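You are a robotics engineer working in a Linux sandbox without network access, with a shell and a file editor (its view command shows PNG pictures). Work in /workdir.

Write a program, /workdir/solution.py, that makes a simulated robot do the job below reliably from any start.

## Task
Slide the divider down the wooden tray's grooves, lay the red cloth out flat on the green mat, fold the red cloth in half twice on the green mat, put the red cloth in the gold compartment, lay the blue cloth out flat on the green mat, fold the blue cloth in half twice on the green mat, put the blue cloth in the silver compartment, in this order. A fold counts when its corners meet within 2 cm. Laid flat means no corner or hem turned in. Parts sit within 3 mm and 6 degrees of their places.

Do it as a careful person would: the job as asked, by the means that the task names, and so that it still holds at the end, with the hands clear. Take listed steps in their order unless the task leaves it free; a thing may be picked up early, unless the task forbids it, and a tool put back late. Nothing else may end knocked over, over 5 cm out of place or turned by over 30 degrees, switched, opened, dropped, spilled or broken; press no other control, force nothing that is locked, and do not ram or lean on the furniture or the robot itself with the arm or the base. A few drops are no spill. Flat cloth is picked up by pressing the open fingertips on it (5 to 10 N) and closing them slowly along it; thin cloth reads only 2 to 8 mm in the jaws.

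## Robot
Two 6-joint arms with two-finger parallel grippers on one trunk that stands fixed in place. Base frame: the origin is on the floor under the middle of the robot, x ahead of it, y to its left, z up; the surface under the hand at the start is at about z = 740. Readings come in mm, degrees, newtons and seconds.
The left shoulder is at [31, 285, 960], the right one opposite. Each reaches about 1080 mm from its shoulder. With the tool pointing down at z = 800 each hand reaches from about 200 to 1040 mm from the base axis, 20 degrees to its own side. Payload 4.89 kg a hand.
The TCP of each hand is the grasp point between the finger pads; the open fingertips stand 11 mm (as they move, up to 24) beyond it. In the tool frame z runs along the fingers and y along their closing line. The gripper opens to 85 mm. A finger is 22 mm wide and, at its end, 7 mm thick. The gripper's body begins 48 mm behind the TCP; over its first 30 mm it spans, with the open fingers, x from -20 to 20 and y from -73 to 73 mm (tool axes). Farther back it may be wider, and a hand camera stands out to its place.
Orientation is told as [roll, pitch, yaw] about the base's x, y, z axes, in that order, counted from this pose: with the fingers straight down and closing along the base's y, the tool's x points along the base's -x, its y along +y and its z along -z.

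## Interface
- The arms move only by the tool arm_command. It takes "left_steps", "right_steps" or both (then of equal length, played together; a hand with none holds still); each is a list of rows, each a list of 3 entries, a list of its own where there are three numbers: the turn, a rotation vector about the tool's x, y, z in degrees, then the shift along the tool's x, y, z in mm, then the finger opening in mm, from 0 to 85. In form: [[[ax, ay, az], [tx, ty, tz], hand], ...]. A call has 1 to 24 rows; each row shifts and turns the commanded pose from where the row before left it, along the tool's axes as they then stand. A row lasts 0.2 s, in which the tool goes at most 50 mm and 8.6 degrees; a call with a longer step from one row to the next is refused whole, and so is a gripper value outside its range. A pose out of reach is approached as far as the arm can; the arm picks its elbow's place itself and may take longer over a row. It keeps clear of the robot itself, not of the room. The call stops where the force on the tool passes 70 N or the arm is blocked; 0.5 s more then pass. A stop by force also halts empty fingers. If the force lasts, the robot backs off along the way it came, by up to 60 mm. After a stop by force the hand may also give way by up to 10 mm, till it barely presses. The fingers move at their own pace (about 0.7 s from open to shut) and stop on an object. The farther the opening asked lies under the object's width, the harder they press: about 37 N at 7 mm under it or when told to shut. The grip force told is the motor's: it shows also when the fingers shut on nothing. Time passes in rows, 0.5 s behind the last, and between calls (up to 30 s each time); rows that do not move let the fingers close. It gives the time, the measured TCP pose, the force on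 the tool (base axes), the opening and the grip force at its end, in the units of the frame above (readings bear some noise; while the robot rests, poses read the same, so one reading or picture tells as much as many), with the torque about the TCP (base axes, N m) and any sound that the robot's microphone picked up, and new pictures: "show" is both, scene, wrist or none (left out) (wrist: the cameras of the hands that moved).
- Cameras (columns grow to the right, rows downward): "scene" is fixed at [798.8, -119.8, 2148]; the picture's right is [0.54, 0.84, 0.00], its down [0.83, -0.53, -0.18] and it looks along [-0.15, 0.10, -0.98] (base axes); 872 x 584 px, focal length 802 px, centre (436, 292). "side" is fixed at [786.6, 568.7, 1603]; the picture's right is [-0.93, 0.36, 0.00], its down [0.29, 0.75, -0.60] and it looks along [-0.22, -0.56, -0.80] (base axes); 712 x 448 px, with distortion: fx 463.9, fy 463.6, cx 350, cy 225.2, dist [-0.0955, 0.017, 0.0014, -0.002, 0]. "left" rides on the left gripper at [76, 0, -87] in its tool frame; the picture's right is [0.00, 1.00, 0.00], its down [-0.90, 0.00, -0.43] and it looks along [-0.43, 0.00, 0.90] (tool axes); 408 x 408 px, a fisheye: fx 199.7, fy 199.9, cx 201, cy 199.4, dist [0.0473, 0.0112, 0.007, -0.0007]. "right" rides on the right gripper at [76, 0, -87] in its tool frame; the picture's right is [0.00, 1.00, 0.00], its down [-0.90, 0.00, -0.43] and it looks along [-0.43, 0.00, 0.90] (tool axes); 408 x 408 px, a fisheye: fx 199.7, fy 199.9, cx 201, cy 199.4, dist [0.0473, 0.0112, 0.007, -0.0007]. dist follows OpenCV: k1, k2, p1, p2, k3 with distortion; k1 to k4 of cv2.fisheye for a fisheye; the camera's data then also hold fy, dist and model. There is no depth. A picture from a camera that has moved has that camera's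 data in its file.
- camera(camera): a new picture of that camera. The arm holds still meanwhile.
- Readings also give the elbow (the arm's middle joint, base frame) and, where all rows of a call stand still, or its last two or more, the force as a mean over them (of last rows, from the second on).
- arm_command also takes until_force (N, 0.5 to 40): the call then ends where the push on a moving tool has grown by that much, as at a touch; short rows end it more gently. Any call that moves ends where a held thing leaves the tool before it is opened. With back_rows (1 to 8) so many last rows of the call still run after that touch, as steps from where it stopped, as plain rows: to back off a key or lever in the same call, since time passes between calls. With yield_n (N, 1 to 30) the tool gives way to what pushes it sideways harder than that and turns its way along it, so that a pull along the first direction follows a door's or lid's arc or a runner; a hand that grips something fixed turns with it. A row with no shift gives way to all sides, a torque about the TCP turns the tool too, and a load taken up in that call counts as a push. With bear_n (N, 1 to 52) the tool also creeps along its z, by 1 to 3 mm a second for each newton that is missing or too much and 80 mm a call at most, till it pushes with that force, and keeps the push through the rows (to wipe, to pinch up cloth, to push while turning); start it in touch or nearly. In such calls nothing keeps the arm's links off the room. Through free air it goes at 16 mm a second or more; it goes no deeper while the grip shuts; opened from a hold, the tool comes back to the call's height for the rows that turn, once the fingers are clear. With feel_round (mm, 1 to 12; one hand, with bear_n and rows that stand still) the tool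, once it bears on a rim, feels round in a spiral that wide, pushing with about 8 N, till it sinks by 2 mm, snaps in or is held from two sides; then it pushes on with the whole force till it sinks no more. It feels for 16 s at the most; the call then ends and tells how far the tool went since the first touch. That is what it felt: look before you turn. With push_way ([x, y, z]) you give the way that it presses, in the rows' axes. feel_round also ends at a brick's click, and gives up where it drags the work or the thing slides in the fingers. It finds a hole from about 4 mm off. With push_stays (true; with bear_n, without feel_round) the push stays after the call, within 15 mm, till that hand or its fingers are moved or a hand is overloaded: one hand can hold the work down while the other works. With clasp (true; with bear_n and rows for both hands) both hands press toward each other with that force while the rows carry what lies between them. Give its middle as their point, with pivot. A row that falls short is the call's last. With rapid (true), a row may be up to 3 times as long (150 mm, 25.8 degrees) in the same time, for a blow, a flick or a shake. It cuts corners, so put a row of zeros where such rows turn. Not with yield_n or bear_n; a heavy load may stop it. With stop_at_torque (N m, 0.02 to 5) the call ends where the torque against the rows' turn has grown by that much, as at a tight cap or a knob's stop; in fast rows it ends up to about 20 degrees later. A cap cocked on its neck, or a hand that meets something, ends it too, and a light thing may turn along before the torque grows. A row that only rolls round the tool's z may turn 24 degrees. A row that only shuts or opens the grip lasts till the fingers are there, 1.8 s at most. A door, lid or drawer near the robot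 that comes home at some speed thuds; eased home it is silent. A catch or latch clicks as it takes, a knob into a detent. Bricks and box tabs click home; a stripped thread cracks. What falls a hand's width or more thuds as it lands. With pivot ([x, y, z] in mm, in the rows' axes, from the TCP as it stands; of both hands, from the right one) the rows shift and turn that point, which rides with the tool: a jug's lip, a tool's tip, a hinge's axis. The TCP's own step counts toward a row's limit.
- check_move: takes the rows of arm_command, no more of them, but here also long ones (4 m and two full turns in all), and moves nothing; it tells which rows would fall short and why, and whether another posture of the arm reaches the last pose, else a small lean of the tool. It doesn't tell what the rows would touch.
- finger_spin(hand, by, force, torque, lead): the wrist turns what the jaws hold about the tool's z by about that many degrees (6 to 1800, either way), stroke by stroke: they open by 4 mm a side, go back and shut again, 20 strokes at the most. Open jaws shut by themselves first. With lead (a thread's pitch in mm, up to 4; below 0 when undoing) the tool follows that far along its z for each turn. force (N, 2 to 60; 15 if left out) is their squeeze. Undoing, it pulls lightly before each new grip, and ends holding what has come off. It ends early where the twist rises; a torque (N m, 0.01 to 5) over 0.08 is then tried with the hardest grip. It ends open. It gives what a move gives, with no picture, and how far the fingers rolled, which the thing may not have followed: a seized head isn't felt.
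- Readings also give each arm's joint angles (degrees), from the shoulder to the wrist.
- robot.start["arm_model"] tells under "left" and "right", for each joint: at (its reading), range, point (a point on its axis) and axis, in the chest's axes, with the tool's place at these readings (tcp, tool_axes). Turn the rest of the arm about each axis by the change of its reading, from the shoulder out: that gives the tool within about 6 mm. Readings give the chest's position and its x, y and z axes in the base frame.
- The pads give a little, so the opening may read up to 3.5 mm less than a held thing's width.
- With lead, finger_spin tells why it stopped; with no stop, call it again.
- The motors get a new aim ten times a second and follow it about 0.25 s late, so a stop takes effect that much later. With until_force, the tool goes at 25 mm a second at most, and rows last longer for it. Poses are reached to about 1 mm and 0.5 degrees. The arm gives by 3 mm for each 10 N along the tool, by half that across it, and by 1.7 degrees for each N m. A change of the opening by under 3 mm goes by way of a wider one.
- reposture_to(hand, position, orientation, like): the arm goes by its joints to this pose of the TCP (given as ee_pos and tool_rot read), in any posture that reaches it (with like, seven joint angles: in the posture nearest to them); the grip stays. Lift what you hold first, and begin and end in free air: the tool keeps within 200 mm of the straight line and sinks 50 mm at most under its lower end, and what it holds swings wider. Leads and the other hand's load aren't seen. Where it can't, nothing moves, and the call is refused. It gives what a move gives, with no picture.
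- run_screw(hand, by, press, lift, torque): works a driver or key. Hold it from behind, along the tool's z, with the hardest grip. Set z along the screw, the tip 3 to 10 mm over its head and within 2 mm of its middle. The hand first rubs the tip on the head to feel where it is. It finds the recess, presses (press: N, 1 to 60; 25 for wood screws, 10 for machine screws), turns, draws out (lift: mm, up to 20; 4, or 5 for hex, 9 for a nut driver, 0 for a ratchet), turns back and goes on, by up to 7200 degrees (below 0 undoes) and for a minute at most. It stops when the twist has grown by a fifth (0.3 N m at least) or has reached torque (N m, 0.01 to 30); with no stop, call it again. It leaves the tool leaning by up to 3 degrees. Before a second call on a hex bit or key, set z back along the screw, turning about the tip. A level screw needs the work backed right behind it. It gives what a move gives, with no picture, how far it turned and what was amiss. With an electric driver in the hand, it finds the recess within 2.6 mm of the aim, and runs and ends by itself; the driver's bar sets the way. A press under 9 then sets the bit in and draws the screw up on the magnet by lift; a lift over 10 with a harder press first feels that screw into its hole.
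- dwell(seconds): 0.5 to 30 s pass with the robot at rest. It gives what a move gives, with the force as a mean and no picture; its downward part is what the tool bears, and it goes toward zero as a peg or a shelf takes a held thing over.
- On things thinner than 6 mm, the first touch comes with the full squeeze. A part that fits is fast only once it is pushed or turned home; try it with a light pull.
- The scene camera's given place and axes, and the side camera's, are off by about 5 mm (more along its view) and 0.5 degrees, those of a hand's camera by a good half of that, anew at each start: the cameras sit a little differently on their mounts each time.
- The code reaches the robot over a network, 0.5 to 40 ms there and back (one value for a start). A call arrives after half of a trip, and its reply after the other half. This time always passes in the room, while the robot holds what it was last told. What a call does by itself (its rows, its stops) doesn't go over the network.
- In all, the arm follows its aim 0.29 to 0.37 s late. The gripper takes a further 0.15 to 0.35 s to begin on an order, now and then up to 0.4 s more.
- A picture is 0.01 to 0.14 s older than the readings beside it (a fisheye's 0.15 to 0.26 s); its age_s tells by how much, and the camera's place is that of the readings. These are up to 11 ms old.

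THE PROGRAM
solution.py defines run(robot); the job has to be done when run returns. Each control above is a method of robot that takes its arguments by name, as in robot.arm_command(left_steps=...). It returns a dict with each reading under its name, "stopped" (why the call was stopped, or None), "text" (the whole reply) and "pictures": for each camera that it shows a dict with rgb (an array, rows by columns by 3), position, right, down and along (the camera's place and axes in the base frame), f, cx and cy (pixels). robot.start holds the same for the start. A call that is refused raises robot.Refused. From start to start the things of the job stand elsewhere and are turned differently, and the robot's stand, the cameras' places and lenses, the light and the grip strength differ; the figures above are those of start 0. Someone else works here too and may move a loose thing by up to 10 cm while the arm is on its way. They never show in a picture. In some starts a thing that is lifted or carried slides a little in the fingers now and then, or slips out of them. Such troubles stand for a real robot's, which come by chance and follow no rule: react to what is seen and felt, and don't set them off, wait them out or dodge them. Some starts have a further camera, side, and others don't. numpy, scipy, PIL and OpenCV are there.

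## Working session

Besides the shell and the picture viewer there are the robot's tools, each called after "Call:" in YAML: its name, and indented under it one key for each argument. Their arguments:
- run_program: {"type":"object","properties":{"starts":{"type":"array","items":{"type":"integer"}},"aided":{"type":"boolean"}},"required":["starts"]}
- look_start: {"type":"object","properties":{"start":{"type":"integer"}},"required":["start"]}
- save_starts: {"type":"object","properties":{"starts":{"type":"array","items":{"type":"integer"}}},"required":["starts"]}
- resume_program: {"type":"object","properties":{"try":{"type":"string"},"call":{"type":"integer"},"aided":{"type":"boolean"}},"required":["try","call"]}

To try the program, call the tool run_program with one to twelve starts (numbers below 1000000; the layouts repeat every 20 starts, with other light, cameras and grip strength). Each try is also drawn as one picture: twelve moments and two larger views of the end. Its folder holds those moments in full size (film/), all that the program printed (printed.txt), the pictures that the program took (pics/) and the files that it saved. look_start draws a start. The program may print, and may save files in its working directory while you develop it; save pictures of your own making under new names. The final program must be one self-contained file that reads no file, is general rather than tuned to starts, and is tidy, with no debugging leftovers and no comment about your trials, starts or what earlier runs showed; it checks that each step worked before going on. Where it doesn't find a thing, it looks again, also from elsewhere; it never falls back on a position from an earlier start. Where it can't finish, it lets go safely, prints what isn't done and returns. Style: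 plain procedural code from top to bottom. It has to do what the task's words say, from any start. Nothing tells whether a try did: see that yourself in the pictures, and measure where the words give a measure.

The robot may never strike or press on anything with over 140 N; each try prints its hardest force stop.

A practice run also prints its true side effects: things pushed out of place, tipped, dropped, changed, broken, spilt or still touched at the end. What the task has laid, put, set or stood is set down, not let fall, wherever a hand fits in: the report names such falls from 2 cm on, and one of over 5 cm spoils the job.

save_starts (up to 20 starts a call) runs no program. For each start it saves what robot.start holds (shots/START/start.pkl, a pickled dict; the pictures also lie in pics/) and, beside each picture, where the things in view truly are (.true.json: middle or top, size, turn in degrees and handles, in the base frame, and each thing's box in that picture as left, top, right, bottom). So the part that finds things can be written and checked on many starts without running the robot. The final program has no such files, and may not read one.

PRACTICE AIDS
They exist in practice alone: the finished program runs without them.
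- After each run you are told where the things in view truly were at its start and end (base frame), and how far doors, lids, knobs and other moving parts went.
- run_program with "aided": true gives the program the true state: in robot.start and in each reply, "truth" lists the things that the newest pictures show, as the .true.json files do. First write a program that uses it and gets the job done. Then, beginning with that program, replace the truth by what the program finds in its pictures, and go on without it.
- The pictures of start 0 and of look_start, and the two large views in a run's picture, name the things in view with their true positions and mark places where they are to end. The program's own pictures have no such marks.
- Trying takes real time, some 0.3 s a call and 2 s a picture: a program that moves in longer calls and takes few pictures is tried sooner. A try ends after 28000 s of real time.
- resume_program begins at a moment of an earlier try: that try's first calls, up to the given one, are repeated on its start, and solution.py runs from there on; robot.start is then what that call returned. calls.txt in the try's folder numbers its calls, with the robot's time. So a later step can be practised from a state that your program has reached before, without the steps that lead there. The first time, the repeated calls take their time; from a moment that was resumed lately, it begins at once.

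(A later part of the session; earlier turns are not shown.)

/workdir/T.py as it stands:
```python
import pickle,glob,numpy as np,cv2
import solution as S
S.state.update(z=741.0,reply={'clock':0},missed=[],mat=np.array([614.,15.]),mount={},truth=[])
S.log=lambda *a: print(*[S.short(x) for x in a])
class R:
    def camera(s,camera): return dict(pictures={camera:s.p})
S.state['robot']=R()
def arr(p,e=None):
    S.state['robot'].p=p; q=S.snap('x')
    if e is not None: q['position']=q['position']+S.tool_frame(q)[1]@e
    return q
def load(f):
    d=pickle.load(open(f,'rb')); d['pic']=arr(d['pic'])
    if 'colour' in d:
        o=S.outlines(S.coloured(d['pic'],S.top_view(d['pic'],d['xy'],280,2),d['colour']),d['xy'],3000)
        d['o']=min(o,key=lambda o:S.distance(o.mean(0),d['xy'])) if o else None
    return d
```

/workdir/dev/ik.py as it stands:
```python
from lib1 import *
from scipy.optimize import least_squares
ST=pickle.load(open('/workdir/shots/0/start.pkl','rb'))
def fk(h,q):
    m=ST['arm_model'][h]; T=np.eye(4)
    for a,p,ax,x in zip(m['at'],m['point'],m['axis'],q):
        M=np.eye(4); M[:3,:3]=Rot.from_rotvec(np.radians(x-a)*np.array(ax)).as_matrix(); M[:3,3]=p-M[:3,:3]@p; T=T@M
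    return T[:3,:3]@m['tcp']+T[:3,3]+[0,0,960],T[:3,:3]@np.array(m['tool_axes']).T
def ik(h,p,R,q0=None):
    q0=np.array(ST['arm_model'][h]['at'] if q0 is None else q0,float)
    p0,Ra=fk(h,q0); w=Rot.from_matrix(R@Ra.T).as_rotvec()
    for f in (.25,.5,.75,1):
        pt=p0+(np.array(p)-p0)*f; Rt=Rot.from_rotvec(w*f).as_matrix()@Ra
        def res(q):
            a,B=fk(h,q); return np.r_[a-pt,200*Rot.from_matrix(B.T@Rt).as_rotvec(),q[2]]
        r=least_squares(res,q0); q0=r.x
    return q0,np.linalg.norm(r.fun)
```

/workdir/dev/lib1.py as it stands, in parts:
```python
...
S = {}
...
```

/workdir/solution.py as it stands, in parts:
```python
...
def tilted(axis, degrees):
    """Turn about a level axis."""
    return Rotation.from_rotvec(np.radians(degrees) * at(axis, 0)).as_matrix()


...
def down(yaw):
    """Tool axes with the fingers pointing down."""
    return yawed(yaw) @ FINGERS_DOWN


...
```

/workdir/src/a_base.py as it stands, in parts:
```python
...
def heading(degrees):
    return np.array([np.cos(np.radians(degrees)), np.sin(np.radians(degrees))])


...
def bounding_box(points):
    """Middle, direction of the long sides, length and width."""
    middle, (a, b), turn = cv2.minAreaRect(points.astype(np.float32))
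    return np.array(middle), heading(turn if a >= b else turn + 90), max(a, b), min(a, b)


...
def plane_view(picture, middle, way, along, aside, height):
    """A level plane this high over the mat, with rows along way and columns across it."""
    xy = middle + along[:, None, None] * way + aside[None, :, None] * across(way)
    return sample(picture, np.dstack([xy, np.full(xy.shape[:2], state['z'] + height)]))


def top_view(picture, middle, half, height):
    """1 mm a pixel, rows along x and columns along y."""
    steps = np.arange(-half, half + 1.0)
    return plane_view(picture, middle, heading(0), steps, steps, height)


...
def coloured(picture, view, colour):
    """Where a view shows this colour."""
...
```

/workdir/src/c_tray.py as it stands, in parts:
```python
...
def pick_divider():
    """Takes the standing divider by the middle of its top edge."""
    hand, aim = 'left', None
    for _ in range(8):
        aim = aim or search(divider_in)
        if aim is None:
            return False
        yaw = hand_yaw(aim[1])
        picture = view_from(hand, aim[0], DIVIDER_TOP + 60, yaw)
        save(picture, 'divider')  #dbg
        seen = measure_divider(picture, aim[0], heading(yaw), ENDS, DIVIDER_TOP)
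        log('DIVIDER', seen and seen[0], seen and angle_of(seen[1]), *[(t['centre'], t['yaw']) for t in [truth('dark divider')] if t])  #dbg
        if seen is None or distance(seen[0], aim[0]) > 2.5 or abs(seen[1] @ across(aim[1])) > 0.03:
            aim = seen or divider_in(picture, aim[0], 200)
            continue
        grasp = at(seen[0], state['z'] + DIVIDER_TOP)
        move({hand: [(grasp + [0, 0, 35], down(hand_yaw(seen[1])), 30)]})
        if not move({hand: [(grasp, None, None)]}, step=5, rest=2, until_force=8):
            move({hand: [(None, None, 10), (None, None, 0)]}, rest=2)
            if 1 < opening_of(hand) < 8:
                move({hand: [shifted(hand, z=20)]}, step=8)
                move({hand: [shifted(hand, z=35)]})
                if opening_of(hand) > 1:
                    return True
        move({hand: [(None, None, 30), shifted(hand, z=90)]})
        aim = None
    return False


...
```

```bash
cd /workdir; grep -v ' move ' runs/011_start0/log.txt | cut -c1-200; echo; tail -32 runs/011_start7/log.txt | cut -c1-210; for s in 1 7; do grep -E 'MAT Z|DIVIDER|HELD|DEPTH|FINAL' runs/011_start$s/log.txt; done
```

```text
   2.4 SEARCH mat_in left 0 [614.5, 13.0]
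   6.1 MOUNT right [-0.2, -0.6, -1.8]
   9.2 MOUNT left [1.9, -0.6, -4.5]
  14.3 MAT Z 740.5
  17.6 TRAY SCORE 0.9990000128746033
  17.6 SEARCH tray_in left 0 [[612.0, 334.0], [1.0, 0.0]]
  21.9 TRAY [613.4, 330.5] 0.106 [346.4, 175.1]
  21.9 LABELS [5.2, 4.2]
  21.9 LOCATED True [[613.4, 330.5], [1.0, 0.002]]
  25.4 SEARCH divider_in left 0 [[840.2, 49.4], [-0.562, -0.827]]
  30.1 DIVIDER None None [[853.0, 51.0, 767.0], -119.0]
  31.5 BAR width 4.9 end [892.2, 122.5]
  31.5 DIVIDER [853.2, 51.0] -118.6 [[853.0, 51.0, 767.0], -119.0]
  32.9 BAR width 4.8 end [892.1, 122.2]
  32.9 DIVIDER [852.9, 50.7] -118.7 [[853.0, 51.0, 767.0], -119.0]
  44.8 TRAY [613.9, 330.5] 0.026 [345.5, 174.7]
  44.8 HELD 4.8 [[587.0, 328.0, 825.0], -90.0, 0] [[614.0, 330.0, 760.0], -90.0, 0]
  53.7 DEPTH 0.28
  56.6 INSERTED True
  58.6 TRAY [612.9, 332.4] 0.358 [346.8, 175.0]
  58.6 BAR width 5.1 end [613.3, 418.3]
  58.6 FINAL [[613.2, 336.8], [-0.001, -1.0]]

  34.3 SEARCH divider_in left 0 [[639.9, -465.5], [0.522, -0.853]]
  37.0 move 13 real 2 | l e[3, 212, 108] p[643.2, -253.6, 957.6] r[0, 0, -32] f[1, 0, 0] o85.3 g0 | r e[-1, -1, 0] p[519.2, -420.8, 1000.0] r[0, 0, 45] f[0, 0, 0] o85.1 g0 EXTRA left hand out of reach, approach
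  37.0 DIVIDER None None [[860.0, 138.0, 767.0], -70.0]
  39.6 move 8 real 2 | l e[0, 0, -2] p[650.3, 0.3, 1088.7] r[0, 0, 0] f[0, 0, 1] o85.3 g0 | r e[0, 0, 0] p[520.2, -420.2, 999.9] r[0, 0, 45] f[0, -1, 0] o85.1 g0
  39.6 SEARCH divider_in left 0 [[856.7, 135.1], [0.324, -0.946]]
  43.0 move 11 real 2 | l e[0, 0, -2] p[856.3, 134.6, 847.7] r[0, 0, -71] f[-1, 1, 0] o85.3 g0 | r e[0, 0, 0] p[520.2, -420.3, 999.9] r[0, 0, 45] f[0, 0, 0] o85.1 g0
  43.0 BAR width 4.7 end [832.4, 215.1]
  43.0 DIVIDER [859.8, 138.3] -70.4 [[860.0, 138.0, 767.0], -70.0]
  44.3 move 3 real 1 | l e[0, 0, -2] p[859.9, 138.1, 846.9] r[0, 0, -71] f[0, 0, -1] o85.3 g0 | r e[0, 0, 0] p[520.1, -420.3, 1000.0] r[0, 0, 45] f[1, 0, 1] o85.1 g0
  44.3 BAR width 4.9 end [832.7, 215.2]
  44.3 DIVIDER [860.1, 138.4] -70.3 [[860.0, 138.0, 767.0], -70.0]
  45.8 move 1 real 1 | l e[-1, -1, -1] p[859.5, 137.1, 823.0] r[0, 0, -70] f[1, 0, 0] o30.1 g0
  48.3 move 9 real 2 | l e[0, -1, -2] p[860.2, 137.9, 787.5] r[0, 0, -70] f[0, 1, -1] o30.1 g0
  50.3 move 4 real 2 | l e[0, -1, -2] p[860.2, 137.9, 787.5] r[0, 0, -70] f[0, 0, 0] o4.9 g28
  51.5 move 3 real 1 | l e[0, 0, -2] p[860.1, 138.1, 807.3] r[0, 0, -70] f[1, 0, 0] o4.9 g28
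  52.4 move 1 real 1 | l e[-1, 0, -2] p[859.6, 138.6, 842.1] r[0, 0, -70] f[-1, 0, -1] o4.9 g28
  55.6 move 13 real 3 | l e[1, -1, -1] p[589.5, 330.1, 846.2] r[0, 0, -90] f[0, 0, -1] o4.9 g28
  55.6 TRAY [613.0, 331.2] -0.365 [347.0, 175.3]
  55.6 HELD 4.9 [[589.0, 330.0, 826.0], -90.0, 1] [[614.0, 330.0, 760.0], -90.0, 0]
  57.0 move 3 real 1 | l e[0, -1, -1] p[613.1, 330.4, 835.9] r[0, -5, -90] f[0, 0, -1] o4.9 g28
  58.4 move 4 real 2 | l e[0, -1, -1] p[613.2, 330.4, 824.0] r[0, -5, -90] f[1, 0, 0] o4.9 g28
  59.9 move 4 real 1 | l e[0, -1, -1] p[613.0, 335.5, 824.0] r[0, -5, -90] f[0, -1, 0] o4.9 g28
  61.7 move 6 real 2 | l e[0, -1, -1] p[613.5, 332.6, 816.8] r[0, 0, -90] f[0, 0, 1] o4.9 g29
  64.4 move 9 real 2 | l e[0, -1, 4] p[613.2, 331.5, 788.5] r[0, 0, -90] f[0, 0, 0] o4.9 g28 EXTRA stopped in row 9 (left hand): the force on the tool changed by as much as was asked; the commanded pose now lie
  64.4 DEPTH -1.8
  66.0 move 2 real 2 | l e[0, 0, 0] p[613.2, 331.5, 788.5] r[0, 0, -90] f[0, 1, 0] o29.7 g0
  67.3 move 3 real 1 | l e[0, 1, -1] p[613.0, 332.1, 847.7] r[0, 0, -90] f[2, -1, -1] o29.7 g0
  67.3 INSERTED True
  69.1 move 3 real 1 | l e[0, 1, -1] p[612.9, 332.2, 859.5] r[0, 0, -91] f[1, 0, -1] o85.2 g0 | r e[0, 0, 0] p[520.1, -420.3, 999.9] r[0, 0, 45] f[0, 0, 0] o85.1 g0
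  69.1 TRAY [611.9, 333.6] -0.385 [347.4, 175.4]
  69.1 BAR width 5.2 end [613.2, 418.9]
  69.1 FINAL [[612.6, 337.4], [-0.008, -1.0]]
  13.8 MAT Z 740.5
  28.3 DIVIDER [839.6, 78.3] -72.7 [[840.0, 78.0, 767.0], -72.0]
  29.6 DIVIDER [839.5, 78.5] -72.5 [[840.0, 78.0, 767.0], -72.0]
  40.9 HELD 4.8 [[588.0, 334.0, 825.0], -90.0, 0] [[614.0, 330.0, 760.0], -90.0, 0]
  49.2 DEPTH 2.4
  53.9 FINAL [[612.0, 338.3], [-0.001, -1.0]]
  15.6 MAT Z 740.3
  30.5 DIVIDER None None [[860.0, 138.0, 767.0], -70.0]
  37.0 DIVIDER None None [[860.0, 138.0, 767.0], -70.0]
  43.0 DIVIDER [859.8, 138.3] -70.4 [[860.0, 138.0, 767.0], -70.0]
  44.3 DIVIDER [860.1, 138.4] -70.3 [[860.0, 138.0, 767.0], -70.0]
  55.6 HELD 4.9 [[589.0, 330.0, 826.0], -90.0, 1] [[614.0, 330.0, 760.0], -90.0, 0]
  64.4 DEPTH -1.8
  69.1 FINAL [[612.6, 337.4], [-0.008, -1.0]]
```

```bash
cd /workdir; ls runs/011_start7/*.pkl; grep SEARCH runs/011_start7/log.txt; cat > /tmp/q.py <<'E'
from T import *
ims=[]
for f in sorted(glob.glob('runs/011_start7/s0[4-8]*.pkl'))[:3]+glob.glob('runs/011_start7/*hover.pkl')+glob.glob('runs/011_start7/*final.pkl')+glob.glob('runs/011_start0/*search_divider*.pkl'):
    p=load(f)['pic']; im=p['rgb'][:,:,::-1].copy(); m=S.coloured(p,p['rgb'].astype(np.float32),'wood')
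    cv2.drawContours(im,cv2.findContours(m.astype(np.uint8),cv2.RETR_LIST,cv2.CHAIN_APPROX_NONE)[0],-1,(0,255,255),1)
    ims.append(im)
cv2.imwrite('pics/b.png',np.vstack([np.hstack(ims[:3]),np.hstack(ims[3:6])]))
E
python3 /tmp/q.py
```

```text
runs/011_start7/s01_search_mat_in.pkl
runs/011_start7/s02_search_tray_in.pkl
runs/011_start7/s03_tray.pkl
runs/011_start7/s04_search_divider_in.pkl
runs/011_start7/s05_divider.pkl
runs/011_start7/s06_search_divider_in.pkl
runs/011_start7/s07_divider.pkl
runs/011_start7/s08_search_divider_in.pkl
runs/011_start7/s09_divider.pkl
runs/011_start7/s10_divider.pkl
runs/011_start7/s11_hover.pkl
runs/011_start7/s12_final.pkl
   4.1 SEARCH mat_in left 0 [615.4, 13.6]
  18.9 SEARCH tray_in left 0 [[616.0, 330.0], [1.0, 0.0]]
  26.5 SEARCH divider_in left 0 [[1087.6, 407.4], [-0.855, -0.519]]
  34.3 SEARCH divider_in left 0 [[639.9, -465.5], [0.522, -0.853]]
  39.6 SEARCH divider_in left 0 [[856.7, 135.1], [0.324, -0.946]]
```

View /workdir/pics/b.png

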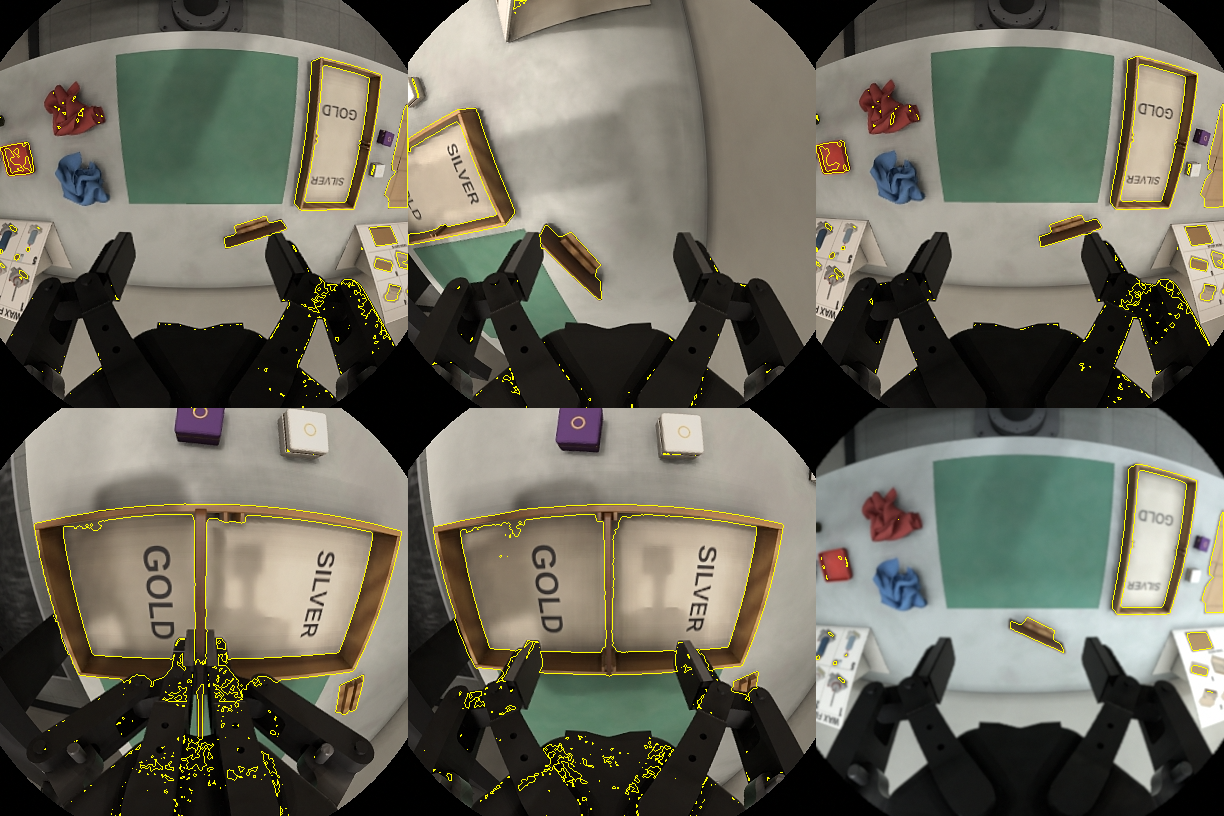

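```bash
cd /workdir; cat > /tmp/q.py <<'E'
from T import *
def rep(v,p):
    v=(v*p['balance']).reshape(-1,3); r,g,b=v.T
    return np.round(np.median(v,0)).tolist(), np.round(np.percentile((g-b)/np.maximum(r-g,1),[5,50,95]),2).tolist()
for f in sorted(glob.glob('runs/011*/*_divider.pkl')):
    d=load(f); p=d['pic']; t=[t for t in d['truth'] if t['name']=='dark divider']
    if t: print(f[5:],rep(S.plane_view(p,np.array(t[0]['centre'][:2]),S.heading(t[0]['yaw']),S.ENDS,np.array([-.5,0,.5]),49),p))
for f in sorted(glob.glob('runs/011*/*search_mat_in.pkl')):
    p=load(f)['pic']
    print('scrap',rep(S.top_view(p,np.array([649,-510.]),25,10),p),'red',rep(S.top_view(p,np.array([553,-291.]),25,20),p))
E
python3 /tmp/q.py; tail -12 runs/011_start1/log.txt | cut -c1-330
```

```text
011_start0/s05_divider.pkl ([99.0, 75.0, 63.0], [0.4, 0.47, 0.54])
011_start0/s06_divider.pkl ([91.0, 69.0, 59.0], [0.4, 0.46, 0.56])
011_start0/s07_divider.pkl ([90.0, 68.0, 58.0], [0.36, 0.46, 0.56])
011_start1/s05_divider.pkl ([78.0, 56.0, 43.0], [0.4, 0.53, 0.67])
011_start1/s06_divider.pkl ([82.0, 60.0, 49.0], [0.42, 0.56, 0.65])
011_start7/s05_divider.pkl ([92.0, 68.0, 56.0], [0.35, 0.52, 0.71])
011_start7/s07_divider.pkl ([0.0, 0.0, 0.0], [0.0, 0.0, 0.8])
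011_start7/s09_divider.pkl ([70.0, 49.0, 37.0], [0.4, 0.53, 0.65])
011_start7/s10_divider.pkl ([68.0, 47.0, 35.0], [0.4, 0.55, 0.65])
scrap ([177.0, 69.0, 65.0], [0.02, 0.04, 0.05]) red ([97.0, 42.0, 42.0], [-0.02, -0.0, 0.02])
scrap ([153.0, 58.0, 55.0], [0.03, 0.04, 0.06]) red ([88.0, 37.0, 37.0], [-0.02, 0.0, 0.05])
scrap ([162.0, 60.0, 56.0], [0.03, 0.05, 0.06]) red ([90.0, 37.0, 36.0], [-0.01, 0.02, 0.06])
  43.7 move 4 real 1 | l e[1, 0, 0] p[613.9, 332.3, 825.8] r[0, -5, -90] f[0, -1, 0] o4.8 g19
  45.1 move 4 real 1 | l e[1, 1, -1] p[614.0, 337.5, 824.9] r[0, -5, -90] f[0, -2, 0] o4.8 g18
  47.0 move 6 real 2 | l e[0, 0, 0] p[613.4, 333.2, 818.7] r[0, 0, -90] f[1, 0, 0] o4.8 g18
  49.2 move 9 real 3 | l e[0, 0, 8] p[612.7, 333.4, 792.9] r[0, 0, -90] f[0, 0, 1] o4.8 g18 EXTRA stopped in row 9 (left hand): the force on the tool changed by as much as was asked; the commanded pose now lies on the row's line, as far along as the tool got
  49.2 DEPTH 2.4
  50.9 move 2 real 1 | l e[-1, 0, 0] p[612.0, 333.7, 792.8] r[0, 0, -90] f[0, 0, 0] o29.9 g0
  52.1 move 3 real 1 | l e[1, 2, -1] p[613.5, 335.8, 852.0] r[0, 0, -90] f[0, 1, -1] o29.9 g0
  52.1 INSERTED True
  53.9 move 3 real 2 | l e[0, 1, -1] p[613.1, 332.9, 859.7] r[0, 0, -91] f[0, 0, -1] o84.7 g0 | r e[0, 2, -1] p[520.5, -418.4, 998.7] r[0, 0, 45] f[0, 0, 0] o85.2 g0
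  53.9 TRAY [611.0, 334.4] -0.238 [348.1, 174.4]
  53.9 BAR width 5.7 end [612.0, 419.8]
  53.9 FINAL [[612.0, 338.3], [-0.001, -1.0]]
```

```bash
cd /workdir; grep -E 'LOOK|FLAWS' runs/010_start6/log.txt | tail -7; cat > /tmp/q.py <<'E'
from T import *
ims=[]
for f,h in (('runs/010_start6/v07.pkl',3),('runs/010_start6/v08.pkl',6),('runs/010_start3/v09.pkl',3)):
    d=load(f); p=d['pic']; c=S.bounding_box(d['o'])[0]; print(d['tag'],d['truth'])
    half=140 if h==3 else 85
    s=np.linspace(-half,half,520)
    v=S.plane_view(p,c,S.heading(0),s,s,h)[...,2]
    lo,hi=np.percentile(v[200:320,200:320],[1,99]); m=(lo+hi)/2
    ims.append(np.clip((v-m)*3+150,0,255).astype(np.uint8))
cv2.imwrite('pics/b.png',np.hstack(ims))
E
python3 /tmp/q.py
```

```text
 133.7 LOOK 6 it3 area 62695.9 box [256.1, 255.6] mid [598.8, 24.6] top 752.0
 133.7 FLAWS width [249.1, 251.9] stray [1.5, 1.6, 3.0, 3.7] blunt [3.0, 3.0, 4.2, 4.5] askew 0.4
 155.1 LOOK 7 fold1 area 31419.8 box [259.8, 125.8] mid [618.1, 16.3] top 754.0
 155.1 FLAWS width [123.2, 255.3] stray [1.3, 1.0, 1.6, 2.5] blunt [3.0, 3.0, 3.1, 4.8] askew 2.4
 177.3 LOOK 8 fold2 area 16623.9 box [133.5, 130.4] mid [620.4, 9.6] top 762.0
 177.3 FLAWS width [127.4, 131.6] stray [4.1, 2.5, 5.6, 1.5] blunt [3.0, 5.8, 8.2, 3.0] askew 7.0
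 211.6 LOOK 9 stowed area 17383.9 box [161.5, 136.6] mid [692.6, 323.8] top 771.0
fold1 {'name': 'blue cloth', 'centre': [618.0, 16.0, 744.0], 'corners': [[486.0, 59.0, 742.0], [659.0, -117.0, 749.0], [752.0, -33.0, 742.0], [572.0, 150.0, 742.0]], 'top_z': 754.0}
fold2 {'name': 'blue cloth', 'centre': [621.0, 12.0, 748.0], 'corners': [[555.0, 68.0, 754.0], [562.0, -45.0, 752.0], [684.0, -52.0, 757.0], [684.0, 74.0, 742.0]], 'top_z': 762.0}
fold1 {'name': 'blue cloth', 'centre': [619.0, 19.0, 745.0], 'corners': [[482.0, 59.0, 742.0], [663.0, -117.0, 751.0], [750.0, -33.0, 744.0], [566.0, 149.0, 743.0]], 'top_z': 753.0}
```

View /workdir/pics/b.png

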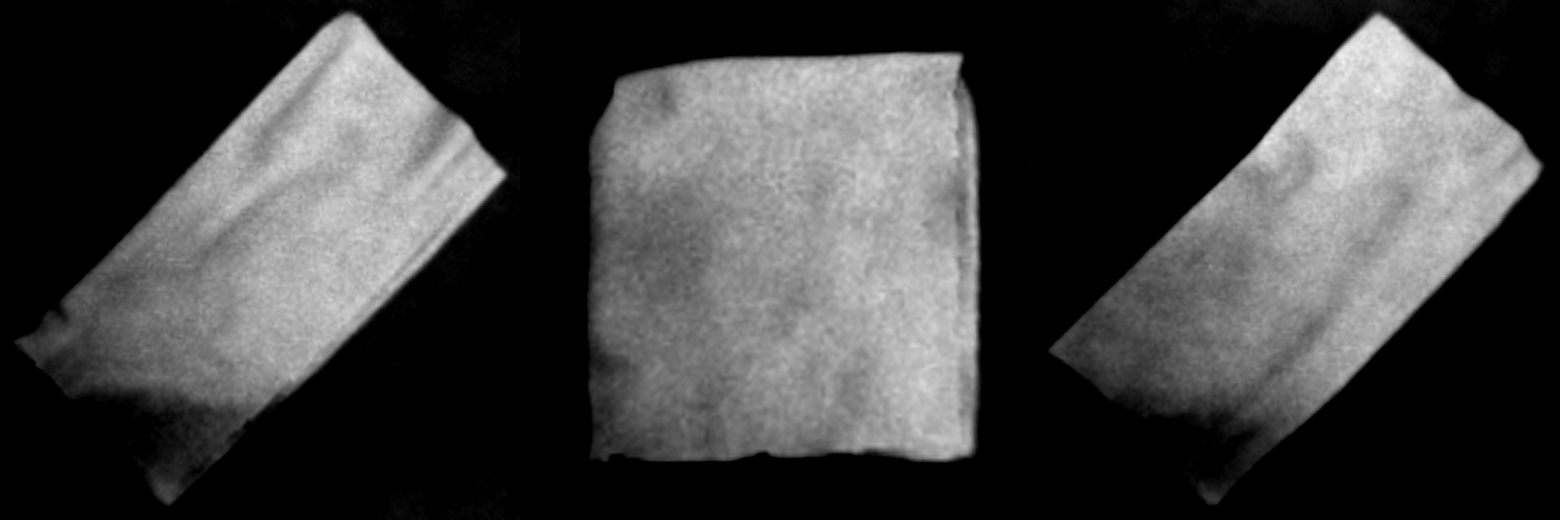

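```bash
cd /workdir; cat > /tmp/q.py <<'E'
import sys; sys.path.insert(0,'dev')
from ik import *
import solution as S
for (x,h) in ((753,170),(753,115),(710,70),(665,16)):
  for lean in (9,14,20):
    out=[]
    for tilt in (0,-8,-15,-22,-30):
        R=S.tilted([0,1],tilt)@S.tilted([-1,0],-lean)@S.down(90)
        p=np.array([x,282,741+h])-R[:,2]*25
        q,e=ik('right',p,R); out.append('%d:%s'%(tilt,'elbow %3.0f'%q[3] if e<.5 else 'miss %4.0f'%e))
    print(x,h,lean,np.round(R[:,2],2),out)
E
python3 /tmp/q.py; for s in 0 2 3 4 6 11 8; do echo $s; grep -E 'LOOK|SMOOTH|HEM|FLAWS' runs/010_start$s/log.txt | grep -B3 -A2 SMOOTH | cut -c8-150 | grep -v '^ *HEM'; done
```

```text
753 170 9 [ 0.49  0.16 -0.86] ['0:miss   35', '-8:miss   18', '-15:miss    4', '-22:elbow  22', '-30:elbow  35']
753 170 14 [ 0.49  0.24 -0.84] ['0:miss   24', '-8:miss    8', '-15:elbow  18', '-22:elbow  32', '-30:elbow  41']
753 170 20 [ 0.47  0.34 -0.81] ['0:miss   12', '-8:elbow  15', '-15:elbow  30', '-22:elbow  39', '-30:elbow  47']
753 115 9 [ 0.49  0.16 -0.86] ['0:miss   28', '-8:miss   11', '-15:elbow  12', '-22:elbow  28', '-30:elbow  38']
753 115 14 [ 0.49  0.24 -0.84] ['0:miss   18', '-8:miss    1', '-15:elbow  25', '-22:elbow  36', '-30:elbow  44']
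753 115 20 [ 0.47  0.34 -0.81] ['0:miss    6', '-8:elbow  23', '-15:elbow  35', '-22:elbow  42', '-30:elbow  49']
710 70 9 [ 0.49  0.16 -0.86] ['0:miss    4', '-8:elbow  24', '-15:elbow  36', '-22:elbow  43', '-30:elbow  50']
710 70 14 [ 0.49  0.24 -0.84] ['0:elbow  18', '-8:elbow  33', '-15:elbow  42', '-22:elbow  49', '-30:elbow  54']
710 70 20 [ 0.47  0.34 -0.81] ['0:elbow  31', '-8:elbow  41', '-15:elbow  48', '-22:elbow  54', '-30:elbow  59']
665 16 9 [ 0.49  0.16 -0.86] ['0:elbow  31', '-8:elbow  42', '-15:elbow  48', '-22:elbow  54', '-30:elbow  58']
665 16 14 [ 0.49  0.24 -0.84] ['0:elbow  39', '-8:elbow  48', '-15:elbow  54', '-22:elbow  58', '-30:elbow  62']
665 16 20 [ 0.47  0.34 -0.81] ['0:elbow  46', '-8:elbow  53', '-15:elbow  59', '-22:elbow  63', '-30:elbow  66']
0
LOOK 7 it5 area 60154.6 box [255.5, 253.3] mid [640.1, 23.0] top 760.0
FLAWS width [240.5, 250.7] stray [3.2, 2.1, 4.6, 3.8] blunt [3.0, 3.0, 6.3, 4.4] askew 17.8
SMOOTH
LOOK 8 it6 area 63526.1 box [257.6, 255.1] mid [602.4, 26.8] top 754.0
FLAWS width [251.2, 253.1] stray [1.9, 1.7, 4.0, 2.2] blunt [3.0, 3.0, 3.9, 4.9] askew 4.4
2
LOOK 5 it2 area 59283.3 box [258.4, 247.9] mid [579.7, 0.6] top 761.0
FLAWS width [236.0, 251.8] stray [4.5, 5.0, 2.3, 1.6] blunt [6.7, 3.7, 3.4, 3.4] askew 12.3
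SMOOTH
LOOK 6 it3 area 62783.4 box [256.7, 253.3] mid [615.4, -3.2] top 751.0
FLAWS width [249.2, 252.3] stray [3.1, 1.7, 1.8, 1.8] blunt [3.6, 4.2, 4.0, 3.0] askew 5.1
3
LOOK 7 it4 area 61640.4 box [255.0, 254.4] mid [635.6, 15.5] top 751.0
FLAWS width [247.2, 249.7] stray [2.0, 4.1, 3.8, 2.6] blunt [3.0, 3.1, 3.0, 5.3] askew 6.6
SMOOTH
LOOK 8 it5 area 62189.5 box [258.8, 251.9] mid [598.8, 11.4] top 750.0
FLAWS width [247.3, 251.8] stray [1.7, 2.3, 2.3, 1.9] blunt [3.0, 3.0, 3.0, 4.7] askew 8.6
4
LOOK 5 it3 area 58173.0 box [263.0, 234.2] mid [589.3, 8.6] top 761.0
FLAWS width [230.6, 252.1] stray [7.9, 6.7, 2.1, 3.6] blunt [3.0, 5.2, 3.0, 3.0] askew 5.4
SMOOTH
LOOK 6 it4 area 63117.5 box [257.2, 253.8] mid [621.7, 8.3] top 752.0
FLAWS width [249.5, 253.1] stray [2.3, 2.9, 1.5, 2.5] blunt [4.1, 4.6, 3.0, 3.0] askew 5.3
6
LOOK 5 it2 area 61118.7 box [257.5, 254.0] mid [637.7, 23.3] top 757.0
FLAWS width [243.3, 251.6] stray [1.5, 1.9, 3.7, 6.5] blunt [3.0, 3.0, 5.4, 4.0] askew 7.4
SMOOTH
LOOK 6 it3 area 62695.9 box [256.1, 255.6] mid [598.8, 24.6] top 752.0
FLAWS width [249.1, 251.9] stray [1.5, 1.6, 3.0, 3.7] blunt [3.0, 3.0, 4.2, 4.5] askew 0.4
11
LOOK 6 it3 area 62132.1 box [255.6, 253.6] mid [634.1, 11.5] top 752.0
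FLAWS width [250.7, 247.8] stray [2.0, 4.2, 5.0, 1.9] blunt [3.0, 3.0, 5.4, 3.0] askew 5.2
SMOOTH
LOOK 7 it4 area 63242.3 box [255.8, 255.0] mid [591.8, 11.6] top 750.0
FLAWS width [251.5, 251.5] stray [1.2, 2.8, 1.6, 3.7] blunt [3.0, 3.0, 3.0, 5.5] askew 1.7
8
LOOK 8 it6 area 55885.4 box [260.9, 232.0] mid [655.0, 16.5] top 762.0
FLAWS width [224.6, 248.9] stray [1.7, 5.2, 9.2, 6.5] blunt [3.0, 3.0, 7.8, 6.4] askew 10.6
SMOOTH
```

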